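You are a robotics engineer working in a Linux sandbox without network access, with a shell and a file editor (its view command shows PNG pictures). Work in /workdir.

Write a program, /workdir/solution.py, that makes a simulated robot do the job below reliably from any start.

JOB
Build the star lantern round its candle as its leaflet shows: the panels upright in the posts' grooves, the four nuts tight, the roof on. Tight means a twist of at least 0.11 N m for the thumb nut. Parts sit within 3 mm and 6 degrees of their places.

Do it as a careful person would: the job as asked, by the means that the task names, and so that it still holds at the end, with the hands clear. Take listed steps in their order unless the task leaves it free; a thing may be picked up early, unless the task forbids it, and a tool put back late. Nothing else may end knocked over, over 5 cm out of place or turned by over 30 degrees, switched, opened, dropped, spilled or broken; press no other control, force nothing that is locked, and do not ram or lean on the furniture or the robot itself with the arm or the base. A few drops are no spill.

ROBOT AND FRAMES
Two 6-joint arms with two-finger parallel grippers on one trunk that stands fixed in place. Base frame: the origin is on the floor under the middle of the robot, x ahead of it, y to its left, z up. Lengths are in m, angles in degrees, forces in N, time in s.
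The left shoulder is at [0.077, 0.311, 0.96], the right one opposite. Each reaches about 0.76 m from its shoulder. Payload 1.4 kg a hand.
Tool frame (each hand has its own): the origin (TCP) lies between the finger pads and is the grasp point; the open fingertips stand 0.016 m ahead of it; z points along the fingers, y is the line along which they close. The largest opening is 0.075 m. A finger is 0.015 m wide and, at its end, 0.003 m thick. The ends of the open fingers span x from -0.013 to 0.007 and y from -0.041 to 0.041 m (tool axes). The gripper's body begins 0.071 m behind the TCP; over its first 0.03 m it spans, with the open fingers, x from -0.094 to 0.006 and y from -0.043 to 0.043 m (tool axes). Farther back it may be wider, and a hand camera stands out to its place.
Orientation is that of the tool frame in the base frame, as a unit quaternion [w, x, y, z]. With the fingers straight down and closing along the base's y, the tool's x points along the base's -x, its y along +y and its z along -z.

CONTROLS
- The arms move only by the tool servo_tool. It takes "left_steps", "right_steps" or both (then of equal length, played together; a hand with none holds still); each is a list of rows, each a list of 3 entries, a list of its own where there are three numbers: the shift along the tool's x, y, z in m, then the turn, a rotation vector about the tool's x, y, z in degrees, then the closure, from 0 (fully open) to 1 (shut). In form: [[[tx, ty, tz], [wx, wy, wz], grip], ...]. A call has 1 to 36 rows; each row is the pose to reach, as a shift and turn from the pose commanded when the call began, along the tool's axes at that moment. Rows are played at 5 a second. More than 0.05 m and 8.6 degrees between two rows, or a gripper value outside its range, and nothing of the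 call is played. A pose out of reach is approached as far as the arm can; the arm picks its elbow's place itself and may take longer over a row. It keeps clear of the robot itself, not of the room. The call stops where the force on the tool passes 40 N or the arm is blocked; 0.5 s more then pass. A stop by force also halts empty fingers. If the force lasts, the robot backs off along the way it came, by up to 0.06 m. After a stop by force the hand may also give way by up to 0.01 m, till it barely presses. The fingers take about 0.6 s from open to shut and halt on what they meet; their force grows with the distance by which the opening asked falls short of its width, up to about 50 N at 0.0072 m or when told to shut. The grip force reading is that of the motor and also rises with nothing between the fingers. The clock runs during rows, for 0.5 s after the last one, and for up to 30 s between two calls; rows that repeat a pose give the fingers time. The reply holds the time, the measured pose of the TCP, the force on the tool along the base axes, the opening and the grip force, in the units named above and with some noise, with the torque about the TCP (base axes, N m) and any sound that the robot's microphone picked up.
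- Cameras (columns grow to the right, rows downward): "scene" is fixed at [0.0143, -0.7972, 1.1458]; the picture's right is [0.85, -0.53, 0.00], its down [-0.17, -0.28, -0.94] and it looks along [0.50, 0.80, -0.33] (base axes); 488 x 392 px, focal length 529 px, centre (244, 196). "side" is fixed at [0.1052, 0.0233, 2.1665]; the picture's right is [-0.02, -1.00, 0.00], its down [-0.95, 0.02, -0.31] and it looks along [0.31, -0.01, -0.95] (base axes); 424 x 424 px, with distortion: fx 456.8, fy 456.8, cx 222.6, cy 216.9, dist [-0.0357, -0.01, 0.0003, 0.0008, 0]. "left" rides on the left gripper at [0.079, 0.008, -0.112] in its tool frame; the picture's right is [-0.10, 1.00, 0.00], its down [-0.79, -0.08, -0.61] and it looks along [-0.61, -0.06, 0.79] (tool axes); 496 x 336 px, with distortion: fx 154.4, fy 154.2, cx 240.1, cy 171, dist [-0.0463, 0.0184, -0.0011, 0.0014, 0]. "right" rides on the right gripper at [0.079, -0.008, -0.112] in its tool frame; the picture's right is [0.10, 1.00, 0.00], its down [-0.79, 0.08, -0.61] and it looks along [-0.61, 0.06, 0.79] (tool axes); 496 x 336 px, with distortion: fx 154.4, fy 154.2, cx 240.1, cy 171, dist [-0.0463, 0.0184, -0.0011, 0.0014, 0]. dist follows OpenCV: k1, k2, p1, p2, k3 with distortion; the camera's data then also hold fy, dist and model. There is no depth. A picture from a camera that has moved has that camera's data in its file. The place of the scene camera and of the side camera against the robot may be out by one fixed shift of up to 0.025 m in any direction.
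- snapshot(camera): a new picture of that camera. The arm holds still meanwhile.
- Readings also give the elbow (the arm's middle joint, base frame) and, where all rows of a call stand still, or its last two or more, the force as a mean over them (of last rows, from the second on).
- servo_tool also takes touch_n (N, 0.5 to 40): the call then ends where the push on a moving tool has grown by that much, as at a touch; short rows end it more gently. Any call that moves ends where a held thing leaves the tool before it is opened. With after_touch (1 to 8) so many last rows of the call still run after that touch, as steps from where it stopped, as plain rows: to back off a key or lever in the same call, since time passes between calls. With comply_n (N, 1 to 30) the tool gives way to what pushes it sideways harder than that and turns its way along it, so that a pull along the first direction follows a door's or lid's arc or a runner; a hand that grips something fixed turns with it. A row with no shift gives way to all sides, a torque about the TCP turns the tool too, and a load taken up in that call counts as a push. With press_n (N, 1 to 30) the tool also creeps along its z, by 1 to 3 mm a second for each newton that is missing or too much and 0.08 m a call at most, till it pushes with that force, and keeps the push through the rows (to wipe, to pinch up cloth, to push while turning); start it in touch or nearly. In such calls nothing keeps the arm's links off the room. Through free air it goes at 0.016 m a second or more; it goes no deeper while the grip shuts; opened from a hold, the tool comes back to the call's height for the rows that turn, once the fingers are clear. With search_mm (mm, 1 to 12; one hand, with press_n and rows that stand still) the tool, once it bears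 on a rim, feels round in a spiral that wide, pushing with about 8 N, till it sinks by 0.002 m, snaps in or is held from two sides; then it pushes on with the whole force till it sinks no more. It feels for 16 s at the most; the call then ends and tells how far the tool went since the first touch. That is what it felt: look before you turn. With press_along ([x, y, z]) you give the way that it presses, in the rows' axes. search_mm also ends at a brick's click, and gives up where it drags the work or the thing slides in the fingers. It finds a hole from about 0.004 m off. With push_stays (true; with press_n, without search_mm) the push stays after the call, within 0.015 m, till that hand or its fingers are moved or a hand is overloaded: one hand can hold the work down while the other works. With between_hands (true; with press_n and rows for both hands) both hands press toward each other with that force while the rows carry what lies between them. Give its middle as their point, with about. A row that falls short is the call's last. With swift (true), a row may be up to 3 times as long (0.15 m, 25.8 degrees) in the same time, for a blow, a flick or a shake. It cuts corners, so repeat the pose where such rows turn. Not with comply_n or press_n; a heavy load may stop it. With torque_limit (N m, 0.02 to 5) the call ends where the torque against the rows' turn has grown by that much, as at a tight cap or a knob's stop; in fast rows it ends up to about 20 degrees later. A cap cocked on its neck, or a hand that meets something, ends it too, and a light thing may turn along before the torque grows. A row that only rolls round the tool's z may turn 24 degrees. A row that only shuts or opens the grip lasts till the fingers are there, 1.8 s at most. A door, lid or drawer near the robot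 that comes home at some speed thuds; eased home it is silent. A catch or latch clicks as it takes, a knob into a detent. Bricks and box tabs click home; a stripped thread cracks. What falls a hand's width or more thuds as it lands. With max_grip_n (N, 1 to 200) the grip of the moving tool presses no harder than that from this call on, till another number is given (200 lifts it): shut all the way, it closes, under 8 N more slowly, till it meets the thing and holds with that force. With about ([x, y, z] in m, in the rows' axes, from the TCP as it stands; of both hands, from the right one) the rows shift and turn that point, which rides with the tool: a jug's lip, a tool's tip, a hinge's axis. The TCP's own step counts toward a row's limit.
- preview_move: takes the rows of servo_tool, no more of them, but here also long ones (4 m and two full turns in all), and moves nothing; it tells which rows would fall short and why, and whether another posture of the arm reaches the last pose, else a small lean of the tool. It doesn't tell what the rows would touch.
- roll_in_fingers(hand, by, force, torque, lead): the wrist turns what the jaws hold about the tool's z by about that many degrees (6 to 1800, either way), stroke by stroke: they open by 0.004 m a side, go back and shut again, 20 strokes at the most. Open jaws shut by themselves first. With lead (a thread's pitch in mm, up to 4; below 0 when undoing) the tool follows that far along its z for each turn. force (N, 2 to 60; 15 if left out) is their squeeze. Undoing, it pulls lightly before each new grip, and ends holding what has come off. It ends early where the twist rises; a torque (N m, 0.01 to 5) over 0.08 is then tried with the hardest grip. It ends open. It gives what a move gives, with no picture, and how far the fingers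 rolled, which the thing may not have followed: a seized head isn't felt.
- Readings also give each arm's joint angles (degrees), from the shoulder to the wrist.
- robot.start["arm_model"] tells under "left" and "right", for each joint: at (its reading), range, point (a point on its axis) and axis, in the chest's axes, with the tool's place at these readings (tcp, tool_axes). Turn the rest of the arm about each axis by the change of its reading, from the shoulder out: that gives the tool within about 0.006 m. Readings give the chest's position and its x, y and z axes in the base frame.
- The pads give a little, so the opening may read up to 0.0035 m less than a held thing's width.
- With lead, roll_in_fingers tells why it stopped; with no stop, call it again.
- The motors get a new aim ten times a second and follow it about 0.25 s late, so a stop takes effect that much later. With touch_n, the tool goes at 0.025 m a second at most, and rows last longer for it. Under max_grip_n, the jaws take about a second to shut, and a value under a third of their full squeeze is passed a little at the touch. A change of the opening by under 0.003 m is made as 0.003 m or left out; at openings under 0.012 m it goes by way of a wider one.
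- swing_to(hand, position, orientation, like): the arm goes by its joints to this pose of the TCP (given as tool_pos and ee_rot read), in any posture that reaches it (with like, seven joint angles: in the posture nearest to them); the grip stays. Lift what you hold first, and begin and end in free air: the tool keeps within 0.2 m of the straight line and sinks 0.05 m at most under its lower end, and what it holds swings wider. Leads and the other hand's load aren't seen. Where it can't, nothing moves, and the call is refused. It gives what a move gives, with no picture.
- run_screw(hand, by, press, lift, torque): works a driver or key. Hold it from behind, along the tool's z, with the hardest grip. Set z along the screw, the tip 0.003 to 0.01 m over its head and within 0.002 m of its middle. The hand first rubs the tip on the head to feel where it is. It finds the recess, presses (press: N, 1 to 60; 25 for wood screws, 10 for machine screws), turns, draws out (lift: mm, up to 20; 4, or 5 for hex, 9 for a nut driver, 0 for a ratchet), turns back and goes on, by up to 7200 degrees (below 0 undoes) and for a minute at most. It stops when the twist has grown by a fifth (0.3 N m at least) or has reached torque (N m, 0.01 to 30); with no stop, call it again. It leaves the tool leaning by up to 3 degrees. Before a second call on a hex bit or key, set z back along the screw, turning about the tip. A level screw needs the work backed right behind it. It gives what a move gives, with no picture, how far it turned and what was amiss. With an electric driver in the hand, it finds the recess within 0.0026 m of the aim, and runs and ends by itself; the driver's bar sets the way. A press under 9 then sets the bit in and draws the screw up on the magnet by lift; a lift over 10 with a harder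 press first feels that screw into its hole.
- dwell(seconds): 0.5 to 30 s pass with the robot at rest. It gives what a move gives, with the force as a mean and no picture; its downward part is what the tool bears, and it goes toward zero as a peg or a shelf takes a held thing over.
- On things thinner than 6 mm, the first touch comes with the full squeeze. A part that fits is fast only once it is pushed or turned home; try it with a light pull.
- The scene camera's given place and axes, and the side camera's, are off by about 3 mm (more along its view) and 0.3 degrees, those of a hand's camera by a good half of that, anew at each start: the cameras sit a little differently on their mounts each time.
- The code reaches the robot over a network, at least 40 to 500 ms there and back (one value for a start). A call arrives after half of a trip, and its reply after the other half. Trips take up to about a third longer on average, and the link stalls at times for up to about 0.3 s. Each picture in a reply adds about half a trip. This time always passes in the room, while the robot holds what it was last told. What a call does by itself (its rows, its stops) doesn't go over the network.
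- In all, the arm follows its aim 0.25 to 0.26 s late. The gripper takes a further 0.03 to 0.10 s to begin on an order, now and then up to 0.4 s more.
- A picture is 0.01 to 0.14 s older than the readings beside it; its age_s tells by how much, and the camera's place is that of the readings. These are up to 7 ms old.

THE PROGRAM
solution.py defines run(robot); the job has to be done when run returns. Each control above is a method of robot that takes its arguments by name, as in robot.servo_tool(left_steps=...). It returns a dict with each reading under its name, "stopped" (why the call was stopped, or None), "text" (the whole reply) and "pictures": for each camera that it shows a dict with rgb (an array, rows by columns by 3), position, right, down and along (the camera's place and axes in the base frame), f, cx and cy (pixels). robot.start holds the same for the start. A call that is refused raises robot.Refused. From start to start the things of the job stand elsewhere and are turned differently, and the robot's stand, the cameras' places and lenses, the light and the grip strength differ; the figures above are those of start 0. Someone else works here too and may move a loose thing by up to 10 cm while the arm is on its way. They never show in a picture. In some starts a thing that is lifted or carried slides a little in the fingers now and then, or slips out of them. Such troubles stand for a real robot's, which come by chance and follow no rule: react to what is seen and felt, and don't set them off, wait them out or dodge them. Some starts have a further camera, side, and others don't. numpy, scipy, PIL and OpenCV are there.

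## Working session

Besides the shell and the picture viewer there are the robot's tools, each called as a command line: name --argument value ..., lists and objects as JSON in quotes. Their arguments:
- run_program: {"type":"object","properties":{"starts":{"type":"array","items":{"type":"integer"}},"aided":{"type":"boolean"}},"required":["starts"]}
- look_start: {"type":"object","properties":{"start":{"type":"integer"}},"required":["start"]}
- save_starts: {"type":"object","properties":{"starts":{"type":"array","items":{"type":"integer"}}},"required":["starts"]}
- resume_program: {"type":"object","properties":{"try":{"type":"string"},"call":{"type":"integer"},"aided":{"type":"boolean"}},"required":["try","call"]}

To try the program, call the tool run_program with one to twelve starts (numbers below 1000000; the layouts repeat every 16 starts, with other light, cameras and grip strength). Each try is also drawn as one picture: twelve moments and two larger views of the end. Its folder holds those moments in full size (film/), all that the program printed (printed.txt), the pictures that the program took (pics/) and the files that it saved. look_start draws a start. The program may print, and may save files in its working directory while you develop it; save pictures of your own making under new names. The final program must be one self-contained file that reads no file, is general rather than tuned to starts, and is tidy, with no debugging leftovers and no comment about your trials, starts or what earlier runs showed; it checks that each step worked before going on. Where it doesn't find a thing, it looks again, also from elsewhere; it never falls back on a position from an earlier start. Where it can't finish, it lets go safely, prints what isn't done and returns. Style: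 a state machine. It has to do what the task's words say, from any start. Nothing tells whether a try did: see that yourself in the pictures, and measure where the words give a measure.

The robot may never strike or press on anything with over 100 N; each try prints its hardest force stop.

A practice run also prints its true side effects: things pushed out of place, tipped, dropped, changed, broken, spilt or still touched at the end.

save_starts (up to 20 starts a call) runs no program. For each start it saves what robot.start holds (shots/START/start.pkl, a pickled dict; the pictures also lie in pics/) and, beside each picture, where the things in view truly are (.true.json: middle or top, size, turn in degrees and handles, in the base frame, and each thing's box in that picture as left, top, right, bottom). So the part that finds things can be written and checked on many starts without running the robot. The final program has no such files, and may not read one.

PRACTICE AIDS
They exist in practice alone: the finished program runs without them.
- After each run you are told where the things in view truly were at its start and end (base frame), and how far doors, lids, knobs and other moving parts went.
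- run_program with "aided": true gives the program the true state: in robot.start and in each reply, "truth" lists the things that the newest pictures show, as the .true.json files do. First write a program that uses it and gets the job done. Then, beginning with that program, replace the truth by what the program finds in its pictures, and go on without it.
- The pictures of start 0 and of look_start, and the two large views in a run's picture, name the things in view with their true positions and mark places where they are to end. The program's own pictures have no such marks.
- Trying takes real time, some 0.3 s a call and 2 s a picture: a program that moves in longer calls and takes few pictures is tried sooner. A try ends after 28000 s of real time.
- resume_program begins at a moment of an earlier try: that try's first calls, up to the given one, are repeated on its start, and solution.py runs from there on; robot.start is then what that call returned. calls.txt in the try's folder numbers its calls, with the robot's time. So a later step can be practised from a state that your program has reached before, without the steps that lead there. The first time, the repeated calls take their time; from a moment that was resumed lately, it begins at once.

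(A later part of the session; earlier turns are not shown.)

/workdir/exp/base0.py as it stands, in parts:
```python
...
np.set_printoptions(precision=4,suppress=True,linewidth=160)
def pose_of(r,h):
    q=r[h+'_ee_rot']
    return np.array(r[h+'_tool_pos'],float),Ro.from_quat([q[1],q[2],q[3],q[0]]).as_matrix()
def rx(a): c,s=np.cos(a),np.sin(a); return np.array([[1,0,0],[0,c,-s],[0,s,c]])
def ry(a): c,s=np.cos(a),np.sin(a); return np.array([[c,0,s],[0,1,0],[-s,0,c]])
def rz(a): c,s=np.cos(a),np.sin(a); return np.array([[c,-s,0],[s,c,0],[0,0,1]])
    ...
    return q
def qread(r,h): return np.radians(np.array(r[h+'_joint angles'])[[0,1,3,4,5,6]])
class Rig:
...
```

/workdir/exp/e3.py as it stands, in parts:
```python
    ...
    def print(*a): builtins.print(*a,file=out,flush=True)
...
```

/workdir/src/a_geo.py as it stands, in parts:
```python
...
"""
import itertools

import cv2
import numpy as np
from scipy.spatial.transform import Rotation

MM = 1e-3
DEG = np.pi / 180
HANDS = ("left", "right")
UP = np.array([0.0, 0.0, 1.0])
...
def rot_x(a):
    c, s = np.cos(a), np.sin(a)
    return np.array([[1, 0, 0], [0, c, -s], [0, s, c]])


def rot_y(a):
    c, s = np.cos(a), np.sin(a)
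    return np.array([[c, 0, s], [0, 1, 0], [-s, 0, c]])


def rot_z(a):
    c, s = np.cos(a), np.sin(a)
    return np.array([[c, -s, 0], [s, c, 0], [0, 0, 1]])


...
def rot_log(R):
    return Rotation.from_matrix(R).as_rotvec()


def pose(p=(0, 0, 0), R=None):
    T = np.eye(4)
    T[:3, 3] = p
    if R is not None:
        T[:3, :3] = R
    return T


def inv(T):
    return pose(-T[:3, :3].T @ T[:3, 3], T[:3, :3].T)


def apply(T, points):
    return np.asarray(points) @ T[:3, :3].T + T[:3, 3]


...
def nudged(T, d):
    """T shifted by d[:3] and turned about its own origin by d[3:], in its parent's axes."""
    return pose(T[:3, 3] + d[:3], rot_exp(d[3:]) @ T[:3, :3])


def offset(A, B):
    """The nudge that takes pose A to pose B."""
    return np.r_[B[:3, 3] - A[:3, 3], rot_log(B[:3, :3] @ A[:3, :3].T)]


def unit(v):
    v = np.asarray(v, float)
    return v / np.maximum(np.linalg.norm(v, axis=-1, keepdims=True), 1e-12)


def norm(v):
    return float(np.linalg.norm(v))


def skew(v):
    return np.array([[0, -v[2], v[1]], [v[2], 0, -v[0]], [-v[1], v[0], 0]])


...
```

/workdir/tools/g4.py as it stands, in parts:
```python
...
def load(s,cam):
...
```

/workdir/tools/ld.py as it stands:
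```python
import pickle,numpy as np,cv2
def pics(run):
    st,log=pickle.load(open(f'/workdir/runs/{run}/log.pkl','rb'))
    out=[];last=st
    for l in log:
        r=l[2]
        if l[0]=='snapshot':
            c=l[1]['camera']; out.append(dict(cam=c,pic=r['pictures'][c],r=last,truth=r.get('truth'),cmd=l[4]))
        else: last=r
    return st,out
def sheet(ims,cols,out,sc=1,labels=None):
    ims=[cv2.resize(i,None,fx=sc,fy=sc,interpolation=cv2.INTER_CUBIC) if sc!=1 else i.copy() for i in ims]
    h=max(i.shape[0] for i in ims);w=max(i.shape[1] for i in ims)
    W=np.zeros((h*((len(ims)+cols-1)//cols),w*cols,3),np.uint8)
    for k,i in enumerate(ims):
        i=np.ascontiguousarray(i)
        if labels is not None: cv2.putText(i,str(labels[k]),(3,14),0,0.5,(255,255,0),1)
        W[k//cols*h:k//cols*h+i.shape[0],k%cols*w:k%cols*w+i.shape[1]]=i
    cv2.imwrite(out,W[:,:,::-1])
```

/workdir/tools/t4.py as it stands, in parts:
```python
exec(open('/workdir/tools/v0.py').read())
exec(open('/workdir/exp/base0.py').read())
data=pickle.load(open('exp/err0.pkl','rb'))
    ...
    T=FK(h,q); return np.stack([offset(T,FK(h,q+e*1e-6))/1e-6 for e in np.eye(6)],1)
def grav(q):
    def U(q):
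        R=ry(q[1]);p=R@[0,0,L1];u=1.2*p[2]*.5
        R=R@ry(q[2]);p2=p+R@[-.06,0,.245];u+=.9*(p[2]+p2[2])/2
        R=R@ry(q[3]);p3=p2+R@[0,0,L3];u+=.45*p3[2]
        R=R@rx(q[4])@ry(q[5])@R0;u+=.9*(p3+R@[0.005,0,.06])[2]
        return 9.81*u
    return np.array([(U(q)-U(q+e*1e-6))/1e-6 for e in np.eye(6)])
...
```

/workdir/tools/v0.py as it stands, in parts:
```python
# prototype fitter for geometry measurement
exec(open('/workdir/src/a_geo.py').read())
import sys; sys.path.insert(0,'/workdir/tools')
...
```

```bash
cd /workdir
cat > src/b_shapes.py <<'E'


# ---------------------------------------------------------------- shapes

TEAL, DARK, BROWN, BRASS, WOOD, BLUE, WAX, RED, TABLE, GREY = range(10)


def rect(a, b, x=0.0, y=0.0):
    return [(x - a, y - b), (x + a, y - b), (x + a, y + b), (x - a, y + b)]


def circle(r, x=0.0, y=0.0, n=16):
    return [(x + r * np.cos(t), y + r * np.sin(t)) for t in np.arange(n) * 2 * np.pi / n]


def corners(low, high):
    return np.array(list(itertools.product(*zip(low, high))), float)


class Shape:
    """Edges for the cameras, and convex solids for sight lines and clearances. Built in mm."""

    def __init__(self):
        self.edges, self.hulls = [], []

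    def edge(self, a, b, one_face, other_face, tone, smooth=False):
        self.edges.append(np.r_[a, b, unit(one_face), unit(other_face), tone, smooth])

    def solid(self, points, tone=GREY):
        self.hulls.append((np.array(points, float) * MM, tone))

    def prism(self, outline, low, high, tone, solid=True):
        faces = self.rim(outline, high, tone, 1)
        for i, (a, b) in enumerate(zip(outline, outline[1:] + outline[:1])):
            self.edge([*a, low], [*b, low], -UP, faces[i], tone)
            self.edge([*a, low], [*a, high], faces[i - 1], faces[i], tone)
        if solid:
            self.solid([(*a, z) for a in outline for z in (low, high)], tone)

    def rim(self, outline, z, tone, outward=-1, face=UP):
        """Where walls meet a level face: the walls of a hole, or with outward=1 of a block."""
        faces = []
        for a, b in zip(outline, outline[1:] + outline[:1]):
            faces.append(outward * unit([b[1] - a[1], a[0] - b[0], 0]))
            self.edge([*a, z], [*b, z], face, faces[-1], tone)
        return faces

    def lathe(self, profile, tone, at=(0, 0), n=20, solid=True):
        """A turned solid, or with n=4 a square one; profile lists radius, height, is-sharp."""
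        turn = (np.arange(n + 1) + 0.5) * 2 * np.pi / n
        scale = np.sqrt(2) if n == 4 else 2 / (1 + np.cos(np.pi / n))
        rings = [np.c_[at[0] + r * scale * np.cos(turn), at[1] + r * scale * np.sin(turn),
                       np.full(n + 1, z)] for r, z, _ in profile]
        middle, below = turn[:-1] + np.pi / n, None
        for j, ((r0, z0, sharp), (r1, z1, _)) in enumerate(zip(profile, profile[1:])):
            faces = np.c_[(z1 - z0) * np.cos(middle), (z1 - z0) * np.sin(middle), np.full(n, r0 - r1)]
            for i in range(n):
                if z1 != z0:
                    self.edge(rings[j][i], rings[j + 1][i], faces[i - 1], faces[i], tone, n != 4)
                if j:
                    self.edge(rings[j][i], rings[j][i + 1], below[i], faces[i], tone, not sharp)
            below = faces
        if solid:
            self.solid(np.vstack([ring[:-1:1 if n == 4 else 2] for ring in rings]), tone)

    def close(self, spacing=4.0):
        """Derives the face planes, the points along the solids' edges and those on their faces."""
        table = np.array(self.edges).reshape(-1, 14)
        self.a, self.b = table[:, :3] * MM, table[:, 3:6] * MM
        self.one_face, self.other_face = table[:, 6:9], table[:, 9:12]
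        self.tone, self.smooth = table[:, 12].astype(int), table[:, 13] > 0
        planes, wire, skin = [], [], []
        rng = np.random.default_rng(0)
        hulls = [ConvexHull(points) for points, _ in self.hulls]
        patch = sum(hull.area for hull in hulls) / 300
        for hull, (points, tone) in zip(hulls, self.hulls):
            planes.append(np.unique(hull.equations.round(6), axis=0))
            for i, (triangle, beside) in enumerate(zip(hull.simplices, hull.neighbors)):
                a, b, c = points[triangle]
                for (p, q), j in zip(((b, c), (a, c), (a, b)), beside):
                    if j > i and hull.equations[i, :3] @ hull.equations[j, :3] < 0.9999:
                        wire.append(np.linspace(p, q, int(norm(q - p) / (spacing * MM)) + 2))
                count = int(norm(np.cross(b - a, c - a)) / 2 / patch + rng.random())
                for mix in rng.dirichlet((1, 1, 1), count):
                    skin.append(np.r_[mix @ points[triangle], hull.equations[i, :3], tone])
        self.planes = np.vstack(planes)
        self.firsts = np.cumsum([0] + [len(p) for p in planes[:-1]])
        wire = np.vstack(wire)
        self.wire = wire[np.unique((wire / (spacing * MM / 2)).round(), axis=0, return_index=True)[1]]
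        self.tips = np.vstack([hull.points[hull.vertices] for hull in hulls])
        self.skin, self.patch = np.array(skin), patch
        self.low, self.high = self.tips.min(0), self.tips.max(0)
        self.centre = (self.low + self.high) / 2
        self.radius = np.linalg.norm(self.tips - self.centre, axis=1).max()
        return self

    def distance(self, points):
        """For each point a lower bound of its distance to the solids; negative inside."""
        heights = points @ self.planes[:, :3].T + self.planes[:, 3]
        return np.maximum.reduceat(heights, self.firsts, axis=1).min(1)

    def blocks(self, eye, points, grow):
        """Which of the sight lines from eye to the points pass through a solid grown by grow."""
        at_eye = self.planes[:, :3] @ eye + self.planes[:, 3] - grow
        rise = (points - eye) @ self.planes[:, :3].T
        rise[np.abs(rise) < 1e-12] = 1e-12
        t = -at_eye / rise
        enter = np.maximum.reduceat(np.where(rise < 0, t, 0), self.firsts, axis=1)
        leave = np.minimum.reduceat(np.where(rise > 0, t, 1), self.firsts, axis=1)
        return (np.maximum(enter, 0) < np.minimum(leave, 1)).any(1)


def gap_between(one, A, other, B, enough):
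    """The clearance between two posed shapes; any value from enough on stands for more."""
    if norm(apply(A, one.centre) - apply(B, other.centre)) - one.radius - other.radius > enough:
        return enough
    least, T = enough, inv(A) @ B
    for shape, points in ((one, apply(T, other.wire)), (other, apply(inv(T), one.wire))):
        near = points[((points > shape.low - enough) & (points < shape.high + enough)).all(1)]
        if len(near):
            least = min(least, shape.distance(near).min())
    return least


# The kit, in mm. Each part's origin is the middle of its foot.
TABLE_Z, MAT_Z = 0.740, 0.749
MAT_HALF = (180, 380)
ROD, ROD_TOP, PLATE = 42, 116, 17.4
SOCKET_FLOOR, RECESS_FLOOR = 13, 13
POST_HEIGHT, FRAME_HEIGHT = 85, 8
POST_STANDS = ((-20, 130, 0), (-20, 190, -90), (55, 130, 180), (55, 190, -90))
RACK_SLOTS = tuple((-20 + 42 * k, 300) for k in range(4))
FRAME_STAND = (70, -290, 9)


def mat_shape():
    s = Shape()
    s.prism(rect(*MAT_HALF), -9, 0, TEAL)
    return s.close(40)


def stands_shape():
    """The panels' rack and the frame's rails, which are fixed to the mat."""
    s = Shape()
    s.solid(corners((-43, 253, 0), (128, 347, 17)), TEAL)
    for y in (-320, -260):
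        s.solid(corners((0, y - 4, 0), (140, y + 4, 9)), TEAL)
    return s.close(8)


def room_shape():
    """The leaflet behind the mat and the wall at its left, in the mat's frame."""
    s = Shape()
    s.solid([(x, y, z) for y in (-330, 330) for x, z in ((185, -9), (340, 265), (450, -9))])
    s.solid(corners((-700, 630, -9), (450, 700, 700)))
    return s.close(60)


def base_shape():
    s = Shape()
    s.prism(rect(60, 60), 0, PLATE, DARK)
    s.rim(circle(21, n=24), PLATE, DARK)
    for x, y in rect(ROD, ROD):
        s.rim(rect(10.65, 10.65, x, y), PLATE, DARK)
        s.lathe([(2, PLATE + 2, 0), (2, ROD_TOP - 1.5, 0), (1, ROD_TOP, 0), (0, ROD_TOP, 0)],
                BRASS, (x, y), 12)
    return s.close(3)


def post_shape():
    """The grooves face +x and +y."""
    s, top = Shape(), POST_HEIGHT
    s.prism(rect(9.9, 9.9), 0, top, WOOD)
    for z, face in ((top, UP), (0, -UP)):
        s.rim(circle(2.75, n=12), z, WOOD, face=face)
    for R in (np.eye(3), rot_z(np.pi / 2)):
        for y in (-2.5, 2.5):
            s.edge(R @ [9.9, y, 0], R @ [9.9, y, top], R[:, 0], R[:, 0], WOOD)
            for z, face in ((top, UP), (0, -UP)):
                s.edge(R @ [9.9, y, z], R @ [5.3, y, z], face, face, WOOD)
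        for z, face in ((top, UP), (0, -UP)):
            s.edge(R @ [5.3, -2.5, z], R @ [5.3, 2.5, z], face, face, WOOD)
    return s.close()


def panel_shape():
    s = Shape()
    s.prism(rect(36, 2), 0, 80, BLUE)
    star = [((9.7 if i % 2 else 25) * np.sin(i * np.pi / 5), 40.5 + (9.7 if i % 2 else 25) * np.cos(i * np.pi / 5))
            for i in range(11)]
    for y in (-2, 2):
        for (x0, z0), (x1, z1) in zip(star, star[1:]):
            s.edge([x0, y, z0], [x1, y, z1], [0, y, 0], [0, y, 0], BLUE)
    return s.close()


def frame_shape():
    s, top = Shape(), FRAME_HEIGHT
    s.prism(rect(60, 60), 0, top, BROWN, solid=False)
    for z, face in ((top, UP), (0, -UP)):
        s.rim(rect(24.3, 24.3), z, BROWN, face=face)
        for x, y in rect(ROD, ROD):
            s.rim(circle(3.1, x, y, 12), z, BROWN, face=face)
    for k in range(4):
        s.solid(corners((24.3, -60, 0), (60, 24.3, top)) @ rot_z(k * np.pi / 2).round(), BROWN)
    return s.close(5)


def nut_shape():
    s = Shape()
    s.lathe([(0, 0, 1), (8.3, 0, 1), (8.3, 10.6, 0), (7.05, 13.6, 0), (4.15, 15.5, 0), (0, 16, 0)], BRASS)
    return s.close()


def cup_shape():
    s = Shape()
    s.lathe([(0, 0, 1), (19.8, 0, 1), (19.8, 16, 1), (0, 16, 0)], BRASS, n=24)
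    return s.close()


def candle_shape():
    s = Shape()
    s.lathe([(0, 0, 1), (17, 0, 1), (17, 40, 1), (0, 40, 0)], WAX, n=24)
    s.solid([(x, y, z) for x, y in circle(2.5, n=6) for z in (40, 50)], WAX)
    return s.close()


def roof_shape():
    s = Shape()
    s.lathe([(0, 7, 1), (31, 7, 1), (31, 9.6, 1), (7, 29, 1), (0, 29, 0)], RED, n=4)
    s.lathe([(0, 32.5, 0), (8, 32.5, 1), (8, 41.5, 1), (5, 44, 1), (0, 44, 0)], BRASS, n=16)
    s.solid(corners((-23, -23, 0), (23, 23, 7)), RED)
    return s.close()


# A finger's sections along the tool's z: z, least x, inner and outer face beyond the opening.
FINGER = ((16, -5, 0, 2), (6, -13, 0, 3), (-10, -25, 0.5, 5.5), (-28, -42, 1.5, 12.5),
          (-41, -57, 2, 18), (-50, -85, 3, 22), (-54, -94, 3, 24), (-71, -94, 3.5, 24))


@functools.lru_cache(maxsize=None)
def gripper_shape(opening):
    """A gripper with its camera, at an opening in whole mm, in the tool's frame."""
    s = Shape()
    for side in (-1, 1):
        for first, last in ((0, 2), (2, 4), (4, 7)):
            s.solid([(x, side * (opening / 2 + y), z) for z, least, inner, outer in FINGER[first:last + 1]
                     for x in (least, 6.5) for y in (inner, outer)])
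    s.solid(corners((-94, -opening / 2 - 4, -72), (6, opening / 2 + 4, -62)))
    s.solid(corners((-94, -43, -93), (4, 43, -72)))
    s.solid([(x, y, z) for x, y in circle(31, -44, 0, 8) + [(-96, -16), (-96, 16)] for z in (-190, -93)])
    return s.close(5)


def camera_shape():
    s = Shape()
    s.solid(corners((-15, -15, -128), (75, 15, -116)))
    s.solid([(87 + x, y, z - 122) for x, z in circle(16, n=4) for y in (-22, 22)])
    return s.close(6)


def block_shape(low, high):
    s = Shape()
    s.solid(corners(low, high))
    return s.close(15)


SHAPES = {"mat": mat_shape(), "base": base_shape(), "cup": cup_shape(), "candle": candle_shape(),
          "post": post_shape(), "panel": panel_shape(), "frame": frame_shape(), "nut": nut_shape(),
          "roof": roof_shape()}
STANDS, ROOM, CAMERA = stands_shape(), room_shape(), camera_shape()
PLATFORM = block_shape((-100, -445, 795), (163, 445, 860))
WRIST = block_shape((-65, -40, -35), (40, 40, 105))
FOREARM = block_shape((-95, -38, -30), (-20, 38, 250))
E
python - <<'E'
import re
s=open('/workdir/src/a_geo.py').read()
s=s.replace("import itertools\n","import functools\nimport itertools\n").replace("from scipy.spatial.transform import Rotation\n","from scipy.spatial import ConvexHull\nfrom scipy.spatial.transform import Rotation\n")
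open('/workdir/src/a_geo.py','w').write(s)
E
cat > src/c_arm.py <<'E'


# ---------------------------------------------------------------- arms

UPPER_ARM, FOREARM_SPAN, WRIST_SPAN = 0.264, np.array([-0.06, 0.0, 0.245]), 0.074
TCP = np.array([0.044, 0.0, 0.1664])
LIMITS = np.array([[-140, 140], [-80, 115], [24, 168], [-85.5, 85.5], [-84, 84], [-115, 115]]) * DEG
JOINT_AXES = (2, 1, 1, 1, 0, 2)

# An arm's errors: joint offsets, sag per N m, the shoulder's place, two link lengths,
# the camera's mount, and the play that the last motion has left in the joints.
OFFSETS, SAG, SHOULDER, LINKS, MOUNT, PLAY = (
    slice(0, 6), slice(6, 10), slice(10, 16), slice(16, 18), slice(18, 24), slice(24, 30))
PLAY_SPREAD = np.array([0.16, 0.04, 0.04, 0.05, 0.07, 0.07]) * DEG
ERROR_SPREAD = np.r_[[2 * DEG] * 6, np.array([0.1, 0.1, 0.4, 0.3]) * DEG, [4 * MM] * 3, [0.7 * DEG] * 3,
                     [1.2 * MM] * 2, [2 * MM] * 3, [0.25 * DEG] * 3, PLAY_SPREAD]


def link_frames(shoulder, q, stretch=(0.0, 0.0)):
    """The frames of the six joints and of the tool. The joints: swing, shoulder, elbow, pitch, side, roll."""
    spans = ((0, 0, 0), (0.02, 0, 0), (0, 0, UPPER_ARM + stretch[0]), FOREARM_SPAN + stretch[1] * UP,
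             (0, 0, WRIST_SPAN), (0, 0, 0))
    frames, T = [], shoulder
    for span, axis, angle in zip(spans, JOINT_AXES, q):
        T = T @ pose(span, (rot_x, rot_y, rot_z)[axis](angle))
        frames.append(T)
    return frames + [T @ pose(TCP)]


def joint_angles(shoulder, T, stretch=(0.0, 0.0)):
    """The joint angles for one tool pose or a stack of them; NaN out of reach."""
    T = inv(shoulder) @ T
    R = T[..., :3, :3]
    wrist = T[..., :3, 3] - R @ TCP
    swing = np.arctan2(wrist[..., 1], wrist[..., 0])
    c, s = np.cos(swing)[..., None], np.sin(swing)[..., None]
    ahead, across = c * R[..., 0, :] + s * R[..., 1, :], c * R[..., 1, :] - s * R[..., 0, :]
    pitch = np.arctan2(ahead[..., 2], R[..., 2, 2]) % (2 * np.pi)
    u = np.hypot(wrist[..., 0], wrist[..., 1]) - 0.02 - WRIST_SPAN * np.sin(pitch)
    v = wrist[..., 2] - WRIST_SPAN * np.cos(pitch)
    span = FOREARM_SPAN + stretch[1] * UP
    upper, fore, crook = UPPER_ARM + stretch[0], norm(span), np.arctan2(-span[0], span[2])
    bend = (u * u + v * v - upper ** 2 - fore ** 2) / (2 * upper * fore)
    bend = np.arccos(np.where(np.abs(bend) <= 1, bend, np.nan))
    lean = np.arctan2(u, v) - np.arctan2(fore * np.sin(bend), upper + fore * np.cos(bend))
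    return np.stack([swing, lean, bend + crook, pitch - lean - bend - crook,
                     -np.arcsin(np.clip(across[..., 2], -1, 1)), np.arctan2(across[..., 0], across[..., 1])], -1)


def gravity_torques(q):
    """What the arm's weight puts on the shoulder, elbow, pitch and side joints, in N m."""
    a1, a2, a3, side = q[..., 1], q[..., 1] + q[..., 2], q[..., 1:4].sum(-1), q[..., 4]
    pitch = (0.098 + 0.053 * 10 * np.cos(side) / 1.0) * 0 + (0.98 + 0.53 * np.cos(side)) * np.sin(a3)
    elbow = pitch + 17.7 * (0.245 * np.sin(a2) - 0.06 * np.cos(a2))
    return np.stack([elbow + 7.4 * np.sin(a1), elbow, pitch, 0.53 * np.cos(a3) * np.sin(side)], -1)


def twists(T):
    """The matrix that turns a nudge of pose T into a twist about the world's origin."""
    J = np.eye(6)
    J[:3, 3:] = skew(T[:3, 3])
    return J


def spun(R):
    return np.kron(np.eye(2), R)


def read_pose(reply, hand):
    w, x, y, z = reply[hand + "_ee_rot"]
    return pose(reply[hand + "_tool_pos"], Rotation.from_quat([x, y, z, w]).as_matrix())


def camera_pose(picture):
    U, _, V = np.linalg.svd(np.c_[picture["right"], picture["down"], picture["along"]])
    return pose(picture["position"], U @ V)


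class Arm:
    """What is known of one arm: its readings, and the errors between them and its true pose."""

    def __init__(self, name, start, first):
        self.name, self.side = name, 1 if name == "left" else -1
        self.shoulder = pose((0.06, 0.3 * self.side, 0.96))
        self.states = slice(first, first + len(ERROR_SPREAD))
        self.errors = np.zeros(len(ERROR_SPREAD))
        self.aim = read_pose(start, name)
        self.mount = inv(self.aim) @ camera_pose(start["pictures"][name])
        self.closure, self.held = 0.0, None
        self.read(start)

    def read(self, reply):
        self.q = joint_angles(self.shoulder, read_pose(reply, self.name))
        self.opening = reply[self.name + "_finger_gap"]

    def bends(self, q):
        more = np.zeros(np.shape(q))
        more[..., 1:5] = gravity_torques(q) * self.errors[SAG]
        return self.errors[OFFSETS] + more

    def frames(self, q=None):
        """The true frames at the readings q, or as the arm stands."""
        q, play = (self.q, self.errors[PLAY]) if q is None else (q, 0)
        return link_frames(nudged(self.shoulder, self.errors[SHOULDER]), q + self.bends(q) + play,
                           self.errors[LINKS])

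    def tool(self, q=None):
        return self.frames(q)[-1]

    def eye(self):
        """The camera's true pose in the tool's frame."""
        return nudged(self.mount, self.errors[MOUNT])

    def solve(self, T):
        """The readings at which the tool truly stands at T; NaN where it cannot."""
        q = joint_angles(nudged(self.shoulder, self.errors[SHOULDER]), T, self.errors[LINKS])
        q = q - self.bends(q)
        return np.where(((q > LIMITS[:, 0]) & (q < LIMITS[:, 1])).all(-1, keepdims=True), q, np.nan)

    def slopes(self, camera=False):
        """The twist of the tool, or of its camera, for a change of each error."""
        frames = self.frames()
        J = np.zeros((6, len(ERROR_SPREAD)))
        for i, (T, axis) in enumerate(zip(frames, JOINT_AXES)):
            J[:, i] = np.r_[np.cross(T[:3, 3], T[:3, axis]), T[:3, axis]]
        J[:, SAG] = J[:, 1:5] * gravity_torques(self.q)
        J[:, SHOULDER] = twists(frames[0])
        J[:3, LINKS] = np.c_[frames[1][:3, 2], frames[2][:3, 2]]
        J[:, PLAY] = J[:, OFFSETS]
        if camera:
            J[:, MOUNT] = twists(frames[-1] @ self.eye()) @ spun(frames[-1][:3, :3])
        return J

    def bodies(self, q=None, opening=None):
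        """The posed shapes of the hand, its camera, the wrist and the forearm."""
        frames = self.frames(q)
        hand = gripper_shape(round((self.opening if opening is None else opening) / MM))
        return [(hand, frames[6]), (CAMERA, frames[6]), (WRIST, frames[3]), (FOREARM, frames[2])]


def tool_pose(place, heading, tilt, roll=0.0):
    """Fingers down, leaning by tilt towards heading, then rolled about their own axis."""
    return pose(place, rot_z(heading) @ rot_y(np.pi - tilt) @ rot_z(roll))
E
sed -i 's/pitch = (0.098 + 0.053 \* 10 \* np.cos(side) \/ 1.0) \* 0 + /pitch = /' src/c_arm.py
cat > tools/lib.py <<'E'
import glob,pickle,sys,time,json,os
for _f in sorted(glob.glob('/workdir/src/[a-y]_*.py')): exec(compile(open(_f).read(),_f,'exec'))
sys.path.insert(0,'/workdir/tools')
from ld import sheet
np.set_printoptions(precision=3,suppress=True,linewidth=170)
E
cat > tools/t6.py <<'E'
t0=__import__('time').time()
exec(open('/workdir/tools/lib.py').read())
print(time.time()-t0)
for k,s in SHAPES.items(): print(k,len(s.a),len(s.planes),len(s.wire),len(s.skin))
g=gripper_shape(40);print(len(g.planes),len(g.wire))
st=pickle.load(open('shots/0/start.pkl','rb'))
for h in HANDS:
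    a=Arm(h,st,0);print(np.degrees(a.q),st[h+'_joint angles'],offset(a.tool(),a.aim),gravity_torques(a.q))
exec(open('exp/base0.py').read().replace('L1=','L1=').replace('def pose_of','def pose_of'))
src=open('tools/t4.py').read();exec(src[src.index('def grav'):src.index('for key')])
for q in ([.2,.9,1.2,.6,.3,.2],[.2,.3,1.9,.2,-.5,1]):
    q=np.array(q);print(gravity_torques(q),grav(q+[0,0,0,0,np.pi/2,0])[1:5])
a=Arm('right',st,0)
for z in (.765,.825,.865,.925,.95,1.0):
    o=[]
    for tilt,roll in ((0,0),(0,90),(0,110),(10,0),(20,0),(30,0),(45,0),(60,0)):
        rs=np.arange(.15,.8,.002);ok=~np.isnan(a.solve(np.array([tool_pose((.06+r,-.3,z),0,tilt*DEG,roll*DEG) for r in rs]))[:,0])
        o.append(f'{tilt}/{roll}: {rs[ok].min():.2f}-{rs[ok].max():.3f}' if ok.any() else '-')
    print(z,o)
E
python tools/t6.py
```

```text
0.9176304340362549
mat 12 6 60 301
base 244 62 1160 294
cup 72 14 120 298
candle 72 22 216 304
post 52 6 124 300
panel 32 6 164 302
frame 116 24 372 306
nut 160 41 95 298
roof 100 34 336 301
75 999
[ 31.738   5.154 101.306  72.924  -0.562  31.627] [-31.8, 5.2, 0.0, 101.3, 73.0, 90.6, -31.7] [ 0.  0.  0. -0.  0. -0.] [5.141 4.476 0.016 0.005]
[26.865  8.758 90.663 80.526 -0.359 26.75 ] [26.9, 8.7, 0.0, 90.7, 80.5, 89.7, 26.8] [ 0. -0.  0. -0.  0. -0.] [5.58  4.453 0.001 0.003]
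[10.7113  4.9147  0.6352 -0.1416] [10.6482  4.8664  0.5971 -0.134 ]
[7.294  5.1072 0.9761 0.1874] [7.2488 5.0676 0.9464 0.2113]
0.765 ['0/0: 0.15-0.488', '0/90: 0.15-0.530', '0/110: 0.15-0.544', '10/0: 0.15-0.530', '20/0: 0.17-0.572', '30/0: 0.21-0.614', '45/0: 0.28-0.672', '60/0: 0.32-0.718']
0.825 ['0/0: 0.15-0.478', '0/90: 0.15-0.520', '0/110: 0.15-0.536', '10/0: 0.15-0.520', '20/0: 0.15-0.564', '30/0: 0.17-0.606', '45/0: 0.25-0.668', '60/0: 0.32-0.718']
0.865 ['0/0: 0.15-0.466', '0/90: 0.15-0.508', '0/110: 0.15-0.524', '10/0: 0.15-0.510', '20/0: 0.15-0.552', '30/0: 0.15-0.598', '45/0: 0.21-0.660', '60/0: 0.30-0.716']
0.925 ['0/0: 0.15-0.430', '0/90: 0.15-0.472', '0/110: 0.15-0.488', '10/0: 0.15-0.488', '20/0: 0.15-0.532', '30/0: 0.15-0.576', '45/0: 0.15-0.644', '60/0: 0.19-0.704']
0.95 ['0/0: 0.15-0.408', '0/90: 0.15-0.450', '0/110: 0.15-0.464', '10/0: 0.15-0.472', '20/0: 0.15-0.520', '30/0: 0.15-0.566', '45/0: 0.15-0.636', '60/0: 0.18-0.698']
1.0 ['0/0: 0.15-0.334', '0/90: 0.15-0.376', '0/110: 0.17-0.392', '10/0: 0.15-0.426', '20/0: 0.15-0.490', '30/0: 0.15-0.538', '45/0: 0.15-0.612', '60/0: 0.15-0.680']
```

```bash
cd /workdir && df -h . /tmp | cat; ls runs/005_start18 runs/005_start18/pics | head -30; du -sh runs/*; head -5 runs/005_start18/calls.txt; tail -3 runs/005_start18/calls.txt; cat runs/005_start18/pics/$(ls runs/005_start18/pics | grep left | grep json | head -2 | tail -1); grep -n "" runs/005_start18/out.txt | head -12
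```

```text
Filesystem      Size  Used Avail Use% Mounted on
/dev/vda        252G  1.6G   80G   2% /
/dev/vda        252G  1.6G   80G   2% /
runs/005_start18:
calls.txt
film
film.png
log.pkl
out.txt
pics
printed.txt
solution.py

runs/005_start18/pics:
000_left.json
000_left.png
000_right.json
000_right.png
000_scene.json
000_scene.png
000_side.json
000_side.png
082_left.json
082_left.png
083_scene.json
083_scene.png
085_left.json
085_left.png
086_scene.json
086_scene.png
088_left.json
088_left.png
089_scene.json
1.1M	runs/002_start2
19M	runs/003_start2
59M	runs/004_start18
59M	runs/004_start2
31M	runs/005_start18
1 1.1 s swing_to
2 2.3 s dwell
3 3.5 s dwell
4 4.7 s dwell
5 5.7 s servo_tool
108 149.9 s snapshot
109 151.5 s servo_tool
110 151.7 s snapshot
{"position": [0.303, 0.2395, 0.977], "right": [0.9815, 0.1839, 0.0525], "down": [0.0074, -0.3113, 0.9503], "along": [0.191, -0.9323, -0.3068], "f": 154.4, "cx": 240.1, "cy": 171.0, "fy": 154.2, "dist": [-0.0463, 0.0184, -0.0011, 0.0014, 0], "model": "radial", "age_s": 0.035}1:t: 1.1
2:left_tool_pos: [0.2436, 0.4896, 0.9705]
3:left_ee_rot: [0.0, -0.001, 1.0, 0.007]
4:left_contact_force: [-1.3, 0.7, -1.1]
5:left_moment: [0.02, 0.01, 0.0]
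6:left_finger_gap: 0.075
7:left_grip_force: 0.0
8:left_joint angles: [-39.4, 4.8, 0.0, 101.8, 72.9, 90.6, -39.3]
9:left_elbow: [0.0921, 0.327, 1.223]
10:right_tool_pos: [0.4196, -0.1486, 0.903]
11:right_ee_rot: [0.088, -0.188, 0.978, 0.019]
12:right_contact_force: [-3.9, -1.0, 0.6]
```

```bash
cd /workdir && cat > exp/tap.py <<'E'


import pickle as _pickle, builtins as _b, time as _time
class Tap:
    def __init__(s,robot):
        s._r=robot; s.start=robot.start; s.Refused=robot.Refused; s._f=open('log.pkl','wb'); s.n=0
        _pickle.dump(dict(robot.start),s._f); s.last=dict(robot.start); s.truth=robot.start.get('truth')
    def __getattr__(s,name):
        def f(**k):
            r=getattr(s._r,name)(**k); s.n+=1; s.last.update(r)
            _pickle.dump((name,k,dict(r)),s._f); s._f.flush(); return r
        return f
_out=open('out.txt','w')
def print(*a): _b.print(*a,file=_out,flush=True)
np.set_printoptions(precision=3,suppress=True,linewidth=170)
E
cat > exp/e4.py <<'E'
def play(robot,arm,path):
    for i in range(0,len(path),36):
        rows=[]
        for q in path[i:i+36]:
            T=link_frames(arm.shoulder,q)[-1];D=inv(arm.aim)@T
            rows.append([D[:3,3].tolist(),(rot_log(D[:3,:3])/DEG).tolist(),arm.closure])
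        r=robot.servo_tool(**{arm.name+'_steps':rows});arm.aim=T;arm.read(r)
        if r['stopped'] or any('reach' in k for k in r): print('STOP',r['text']);arm.aim=read_pose(r,arm.name)
def glide(arm,q1):
    q0=joint_angles(arm.shoulder,arm.aim)
    Ts=[link_frames(arm.shoulder,q)[-1] for q in np.linspace(q0,q1,9)]
    d=np.array([offset(a,b) for a,b in zip(Ts,Ts[1:])])
    n=int(1.5*8*max(np.linalg.norm(d[:,:3],axis=1).max()/.045,np.linalg.norm(d[:,3:],axis=1).max()/(8*DEG)))+2
    u=np.arange(1,n+1)/n
    return list(q0+np.outer(u*u*(3-2*u),q1-q0))+[q1]
def view(arm,point,tilt,side,roll,z):
    d=point-arm.shoulder[:3,3];R=rot_z(np.arctan2(d[1],d[0]))@rot_y(np.pi-tilt*DEG)@rot_x(side*DEG)@rot_z(roll*DEG)
    look=R@[-.3,0,.95];m=R@arm.mount[:3,3];dist=(point[2]-m[2]-z)/look[2]
    return pose(point-dist*look-m,R)
def run(robot):
    robot=Tap(robot);st=robot.start
    fr=[t for t in st['truth'] if t['name']=='top frame'][0];y=(fr['yaw']+90)*DEG
    mat=pose(np.r_[fr['centre'][:2],MAT_Z]-rot_z(y)@[.07,-.29,0],rot_z(y))
    arms=[Arm(h,st,0) for h in HANDS]
    park=lambda a:np.array([-a.side*5,-10,95,70,0,0])*DEG
    play(robot,arms[0],glide(arms[0],park(arms[0])))
    for arm in arms[::-1]:
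        s=-arm.side
        for x,y,tilt,side,roll,z in((-130,-110,0,0,0,.97),(-120,-330,-5,0,0,.96),(-20,-330,15,0,80,.97),(40,-260,20,0,0,.96),(-20,-200,15,0,-80,.96),(40,-40,20,0,0,.96),(-60,-20,10,15,50,.95),(-100,-200,10,-15,-40,.95)):
            p=apply(mat,np.array([x,y*s,0])*MM)
            for more in range(0,40,5):
                T=view(arm,p,tilt+more,side*s,roll*s,z);q=arm.solve(T)
                if np.isnan(q[0]): continue
                c=min(min(gap_between(b,B,ROOM,mat,.1),gap_between(b,B,PLATFORM,np.eye(4),.1)) for b,B in arm.bodies(q))
                if c>.04: break
            else: print('skip',arm.name,x,y);continue
            print(arm.name,x,y,more,T[:3,3],np.degrees(q).round(),round(c,3))
            play(robot,arm,glide(arm,q));robot.snapshot(camera=arm.name)
        play(robot,arm,glide(arm,park(arm)))
    robot.snapshot(camera='scene')
E
cat src/[a-c]_*.py exp/tap.py exp/e4.py > solution.py
cat > tools/dry.py <<'E'
import pickle,os,sys,numpy as np
os.makedirs('/tmp/dry',exist_ok=True);os.chdir('/tmp/dry')
import json,glob
g={};exec(open('/workdir/solution.py').read(),g)
class R:
    Refused=Exception
    def servo_tool(s,**k):
        for n,rows in k.items():
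            a=np.array([r[0]+r[1] for r in [[[0]*3,[0]*3]]+rows]);assert np.linalg.norm(np.diff(a[:,:3],axis=0),axis=1).max()<.05
        return s.start
    def snapshot(s,**k): return {}
for s in (0,8,11):
    r=R();r.start=pickle.load(open(f'/workdir/shots/{s}/start.pkl','rb'));r.start['truth']=json.load(open(f'/workdir/shots/{s}/pics/000_side.true.json'))['things']
    g['run'](r)
print(open('out.txt').read())
E
python tools/dry.py
```

```text
right -130 -110 0 [ 0.377 -0.144  0.97 ] [26. 28. 71. 80.  0.  1.] 0.1
right -120 -330 0 [ 0.411 -0.352  0.96 ] [-9. 34. 66. 85. -0.  1.] 0.1
right -20 -330 0 [ 0.463 -0.323  0.97 ] [-10.  17.  89.  59.  -1.  78.] 0.1
right 40 -260 0 [ 0.464 -0.284  0.96 ] [ 2. 20. 85. 55.  0.  1.] 0.1
right -20 -200 0 [ 0.45  -0.266  0.96 ] [ 12.  14.  94.  56.   1. -77.] 0.1
right 40 -40 0 [ 0.471 -0.108  0.96 ] [25. 32. 67. 60.  0.  1.] 0.1
right -60 -20 0 [ 0.393 -0.004  0.95 ] [43. 39. 58. 77. 17. 62.] 0.1
right -100 -200 0 [ 0.388 -0.307  0.95 ] [ -4.  12.  97.  65. -17. -55.] 0.1
left -130 -110 0 [0.379 0.087 0.97 ] [-34.  37.  58.  85.  -0.  -1.] 0.1
left -120 -330 0 [0.411 0.292 0.96 ] [-1. 33. 67. 84.  0. -1.] 0.1
left -20 -330 0 [0.459 0.271 0.97 ] [  2.  16.  90.  59.   1. -78.] 0.1
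left 40 -260 0 [0.465 0.237 0.96 ] [-9. 22. 83. 55. -0. -1.] 0.1
left -20 -200 0 [0.455 0.213 0.96 ] [-19.  17.  91.  57.  -1.  77.] 0.1
left 40 -40 0 [0.476 0.057 0.96 ] [-30.  41.  54.  65.  -0.  -1.] 0.1
left -60 -20 5 [ 0.372 -0.037  0.95 ] [-49.  37.  61.  70. -18. -62.] 0.1
left -100 -200 0 [0.4   0.253 0.95 ] [-6. 16. 93. 66. 17. 54.] 0.1
right -130 -110 0 [ 0.32 -0.24  0.97] [13.  8. 98. 74.  0.  1.] 0.1
right -120 -330 0 [ 0.357 -0.453  0.96 ] [-27.  29.  74.  82.  -0.   1.] 0.1
right -20 -330 0 [ 0.416 -0.414  0.97 ] [-25.  10.  97.  58.  -1.  78.] 0.1
right 40 -260 0 [ 0.411 -0.363  0.96 ] [-10.  10.  98.  52.   0.   1.] 0.1
right -20 -200 0 [ 0.386 -0.351  0.96 ] [ -1.   1. 110.  54.   1. -76.] 0.1
right 40 -40 0 [ 0.409 -0.194  0.96 ] [17. 12. 96. 52.  0.  1.] 0.1
right -60 -20 0 [ 0.343 -0.095  0.95 ] [38. 16. 92. 66. 17. 66.] 0.1
right -100 -200 0 [ 0.31  -0.392  0.95 ] [-23.  -0. 111.  65. -17. -58.] 0.1
left -130 -110 5 [0.31  0.008 0.97 ] [-49.  31.  67.  77.  -0.  -1.] 0.094
left -120 -330 0 [0.35  0.192 0.96 ] [-20.  23.  83.  79.   0.  -1.] 0.1
left -20 -330 0 [0.395 0.183 0.97 ] [-12.   6. 102.  57.   1. -78.] 0.1
left 40 -260 0 [0.411 0.159 0.96 ] [-22.  14.  93.  53.  -0.  -1.] 0.1
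left -20 -200 0 [0.41  0.125 0.96 ] [-33.  14.  95.  56.  -1.  77.] 0.1
left 40 -40 0 [ 0.428 -0.026  0.96 ] [-42.  44.  48.  68.  -0.  -1.] 0.1
left -60 -20 5 [ 0.31  -0.117  0.95 ] [-61.  46.  46.  76. -18. -62.] 0.1
left -100 -200 0 [0.367 0.158 0.95 ] [-22.  15.  94.  66.  17.  54.] 0.1
right -130 -110 0 [0.235 0.04  0.97 ] [63. 37. 59. 85.  0.  1.] 0.094
right -120 -330 0 [ 0.256 -0.156  0.96 ] [ 36.   8. 102.  75.  -0.   2.] 0.084
right -20 -330 0 [ 0.301 -0.156  0.97 ] [ 22. -10. 117.  58.  -1.  77.] 0.095
right 40 -260 0 [ 0.325 -0.138  0.96 ] [ 32.  -0. 109.  51.   1.   2.] 0.1
right -20 -200 0 [ 0.33  -0.095  0.96 ] [ 45.   3. 108.  55.   1. -77.] 0.1
right 40 -40 0 [0.347 0.051 0.96 ] [51. 32. 67. 60.  0.  1.] 0.1
right -60 -20 5 [0.218 0.136 0.95 ] [72. 38. 59. 71. 18. 62.] 0.067
right -100 -200 0 [ 0.297 -0.12   0.95 ] [ 35.   6. 104.  64. -17. -56.] 0.093
left -130 -110 0 [0.229 0.275 0.97 ] [ -8. -13. 118.  75.  -0.  -2.] 0.094
left -120 -330 0 [0.268 0.492 0.96 ] [43. 17. 91. 77.  0. -1.] 0.084
left -20 -330 0 [0.334 0.445 0.97 ] [ 36.  -4. 112.  57.   1. -77.] 0.1
left 40 -260 0 [0.325 0.386 0.96 ] [ 18.  -7. 116.  51.  -1.  -2.] 0.1
left -20 -200 0 [0.292 0.378 0.96 ] [  8. -18. 126.  57.  -1.  75.] 0.09
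left 40 -40 0 [0.317 0.229 0.96 ] [-16. -10. 118.  52.  -1.  -2.] 0.1
left -60 -20 0 [0.252 0.133 0.95 ] [-43.  -4. 114.  66. -18. -72.] 0.068
left -100 -200 0 [0.208 0.416 0.95 ] [ 42. -17. 125.  70.  18.  65.] 0.06
```

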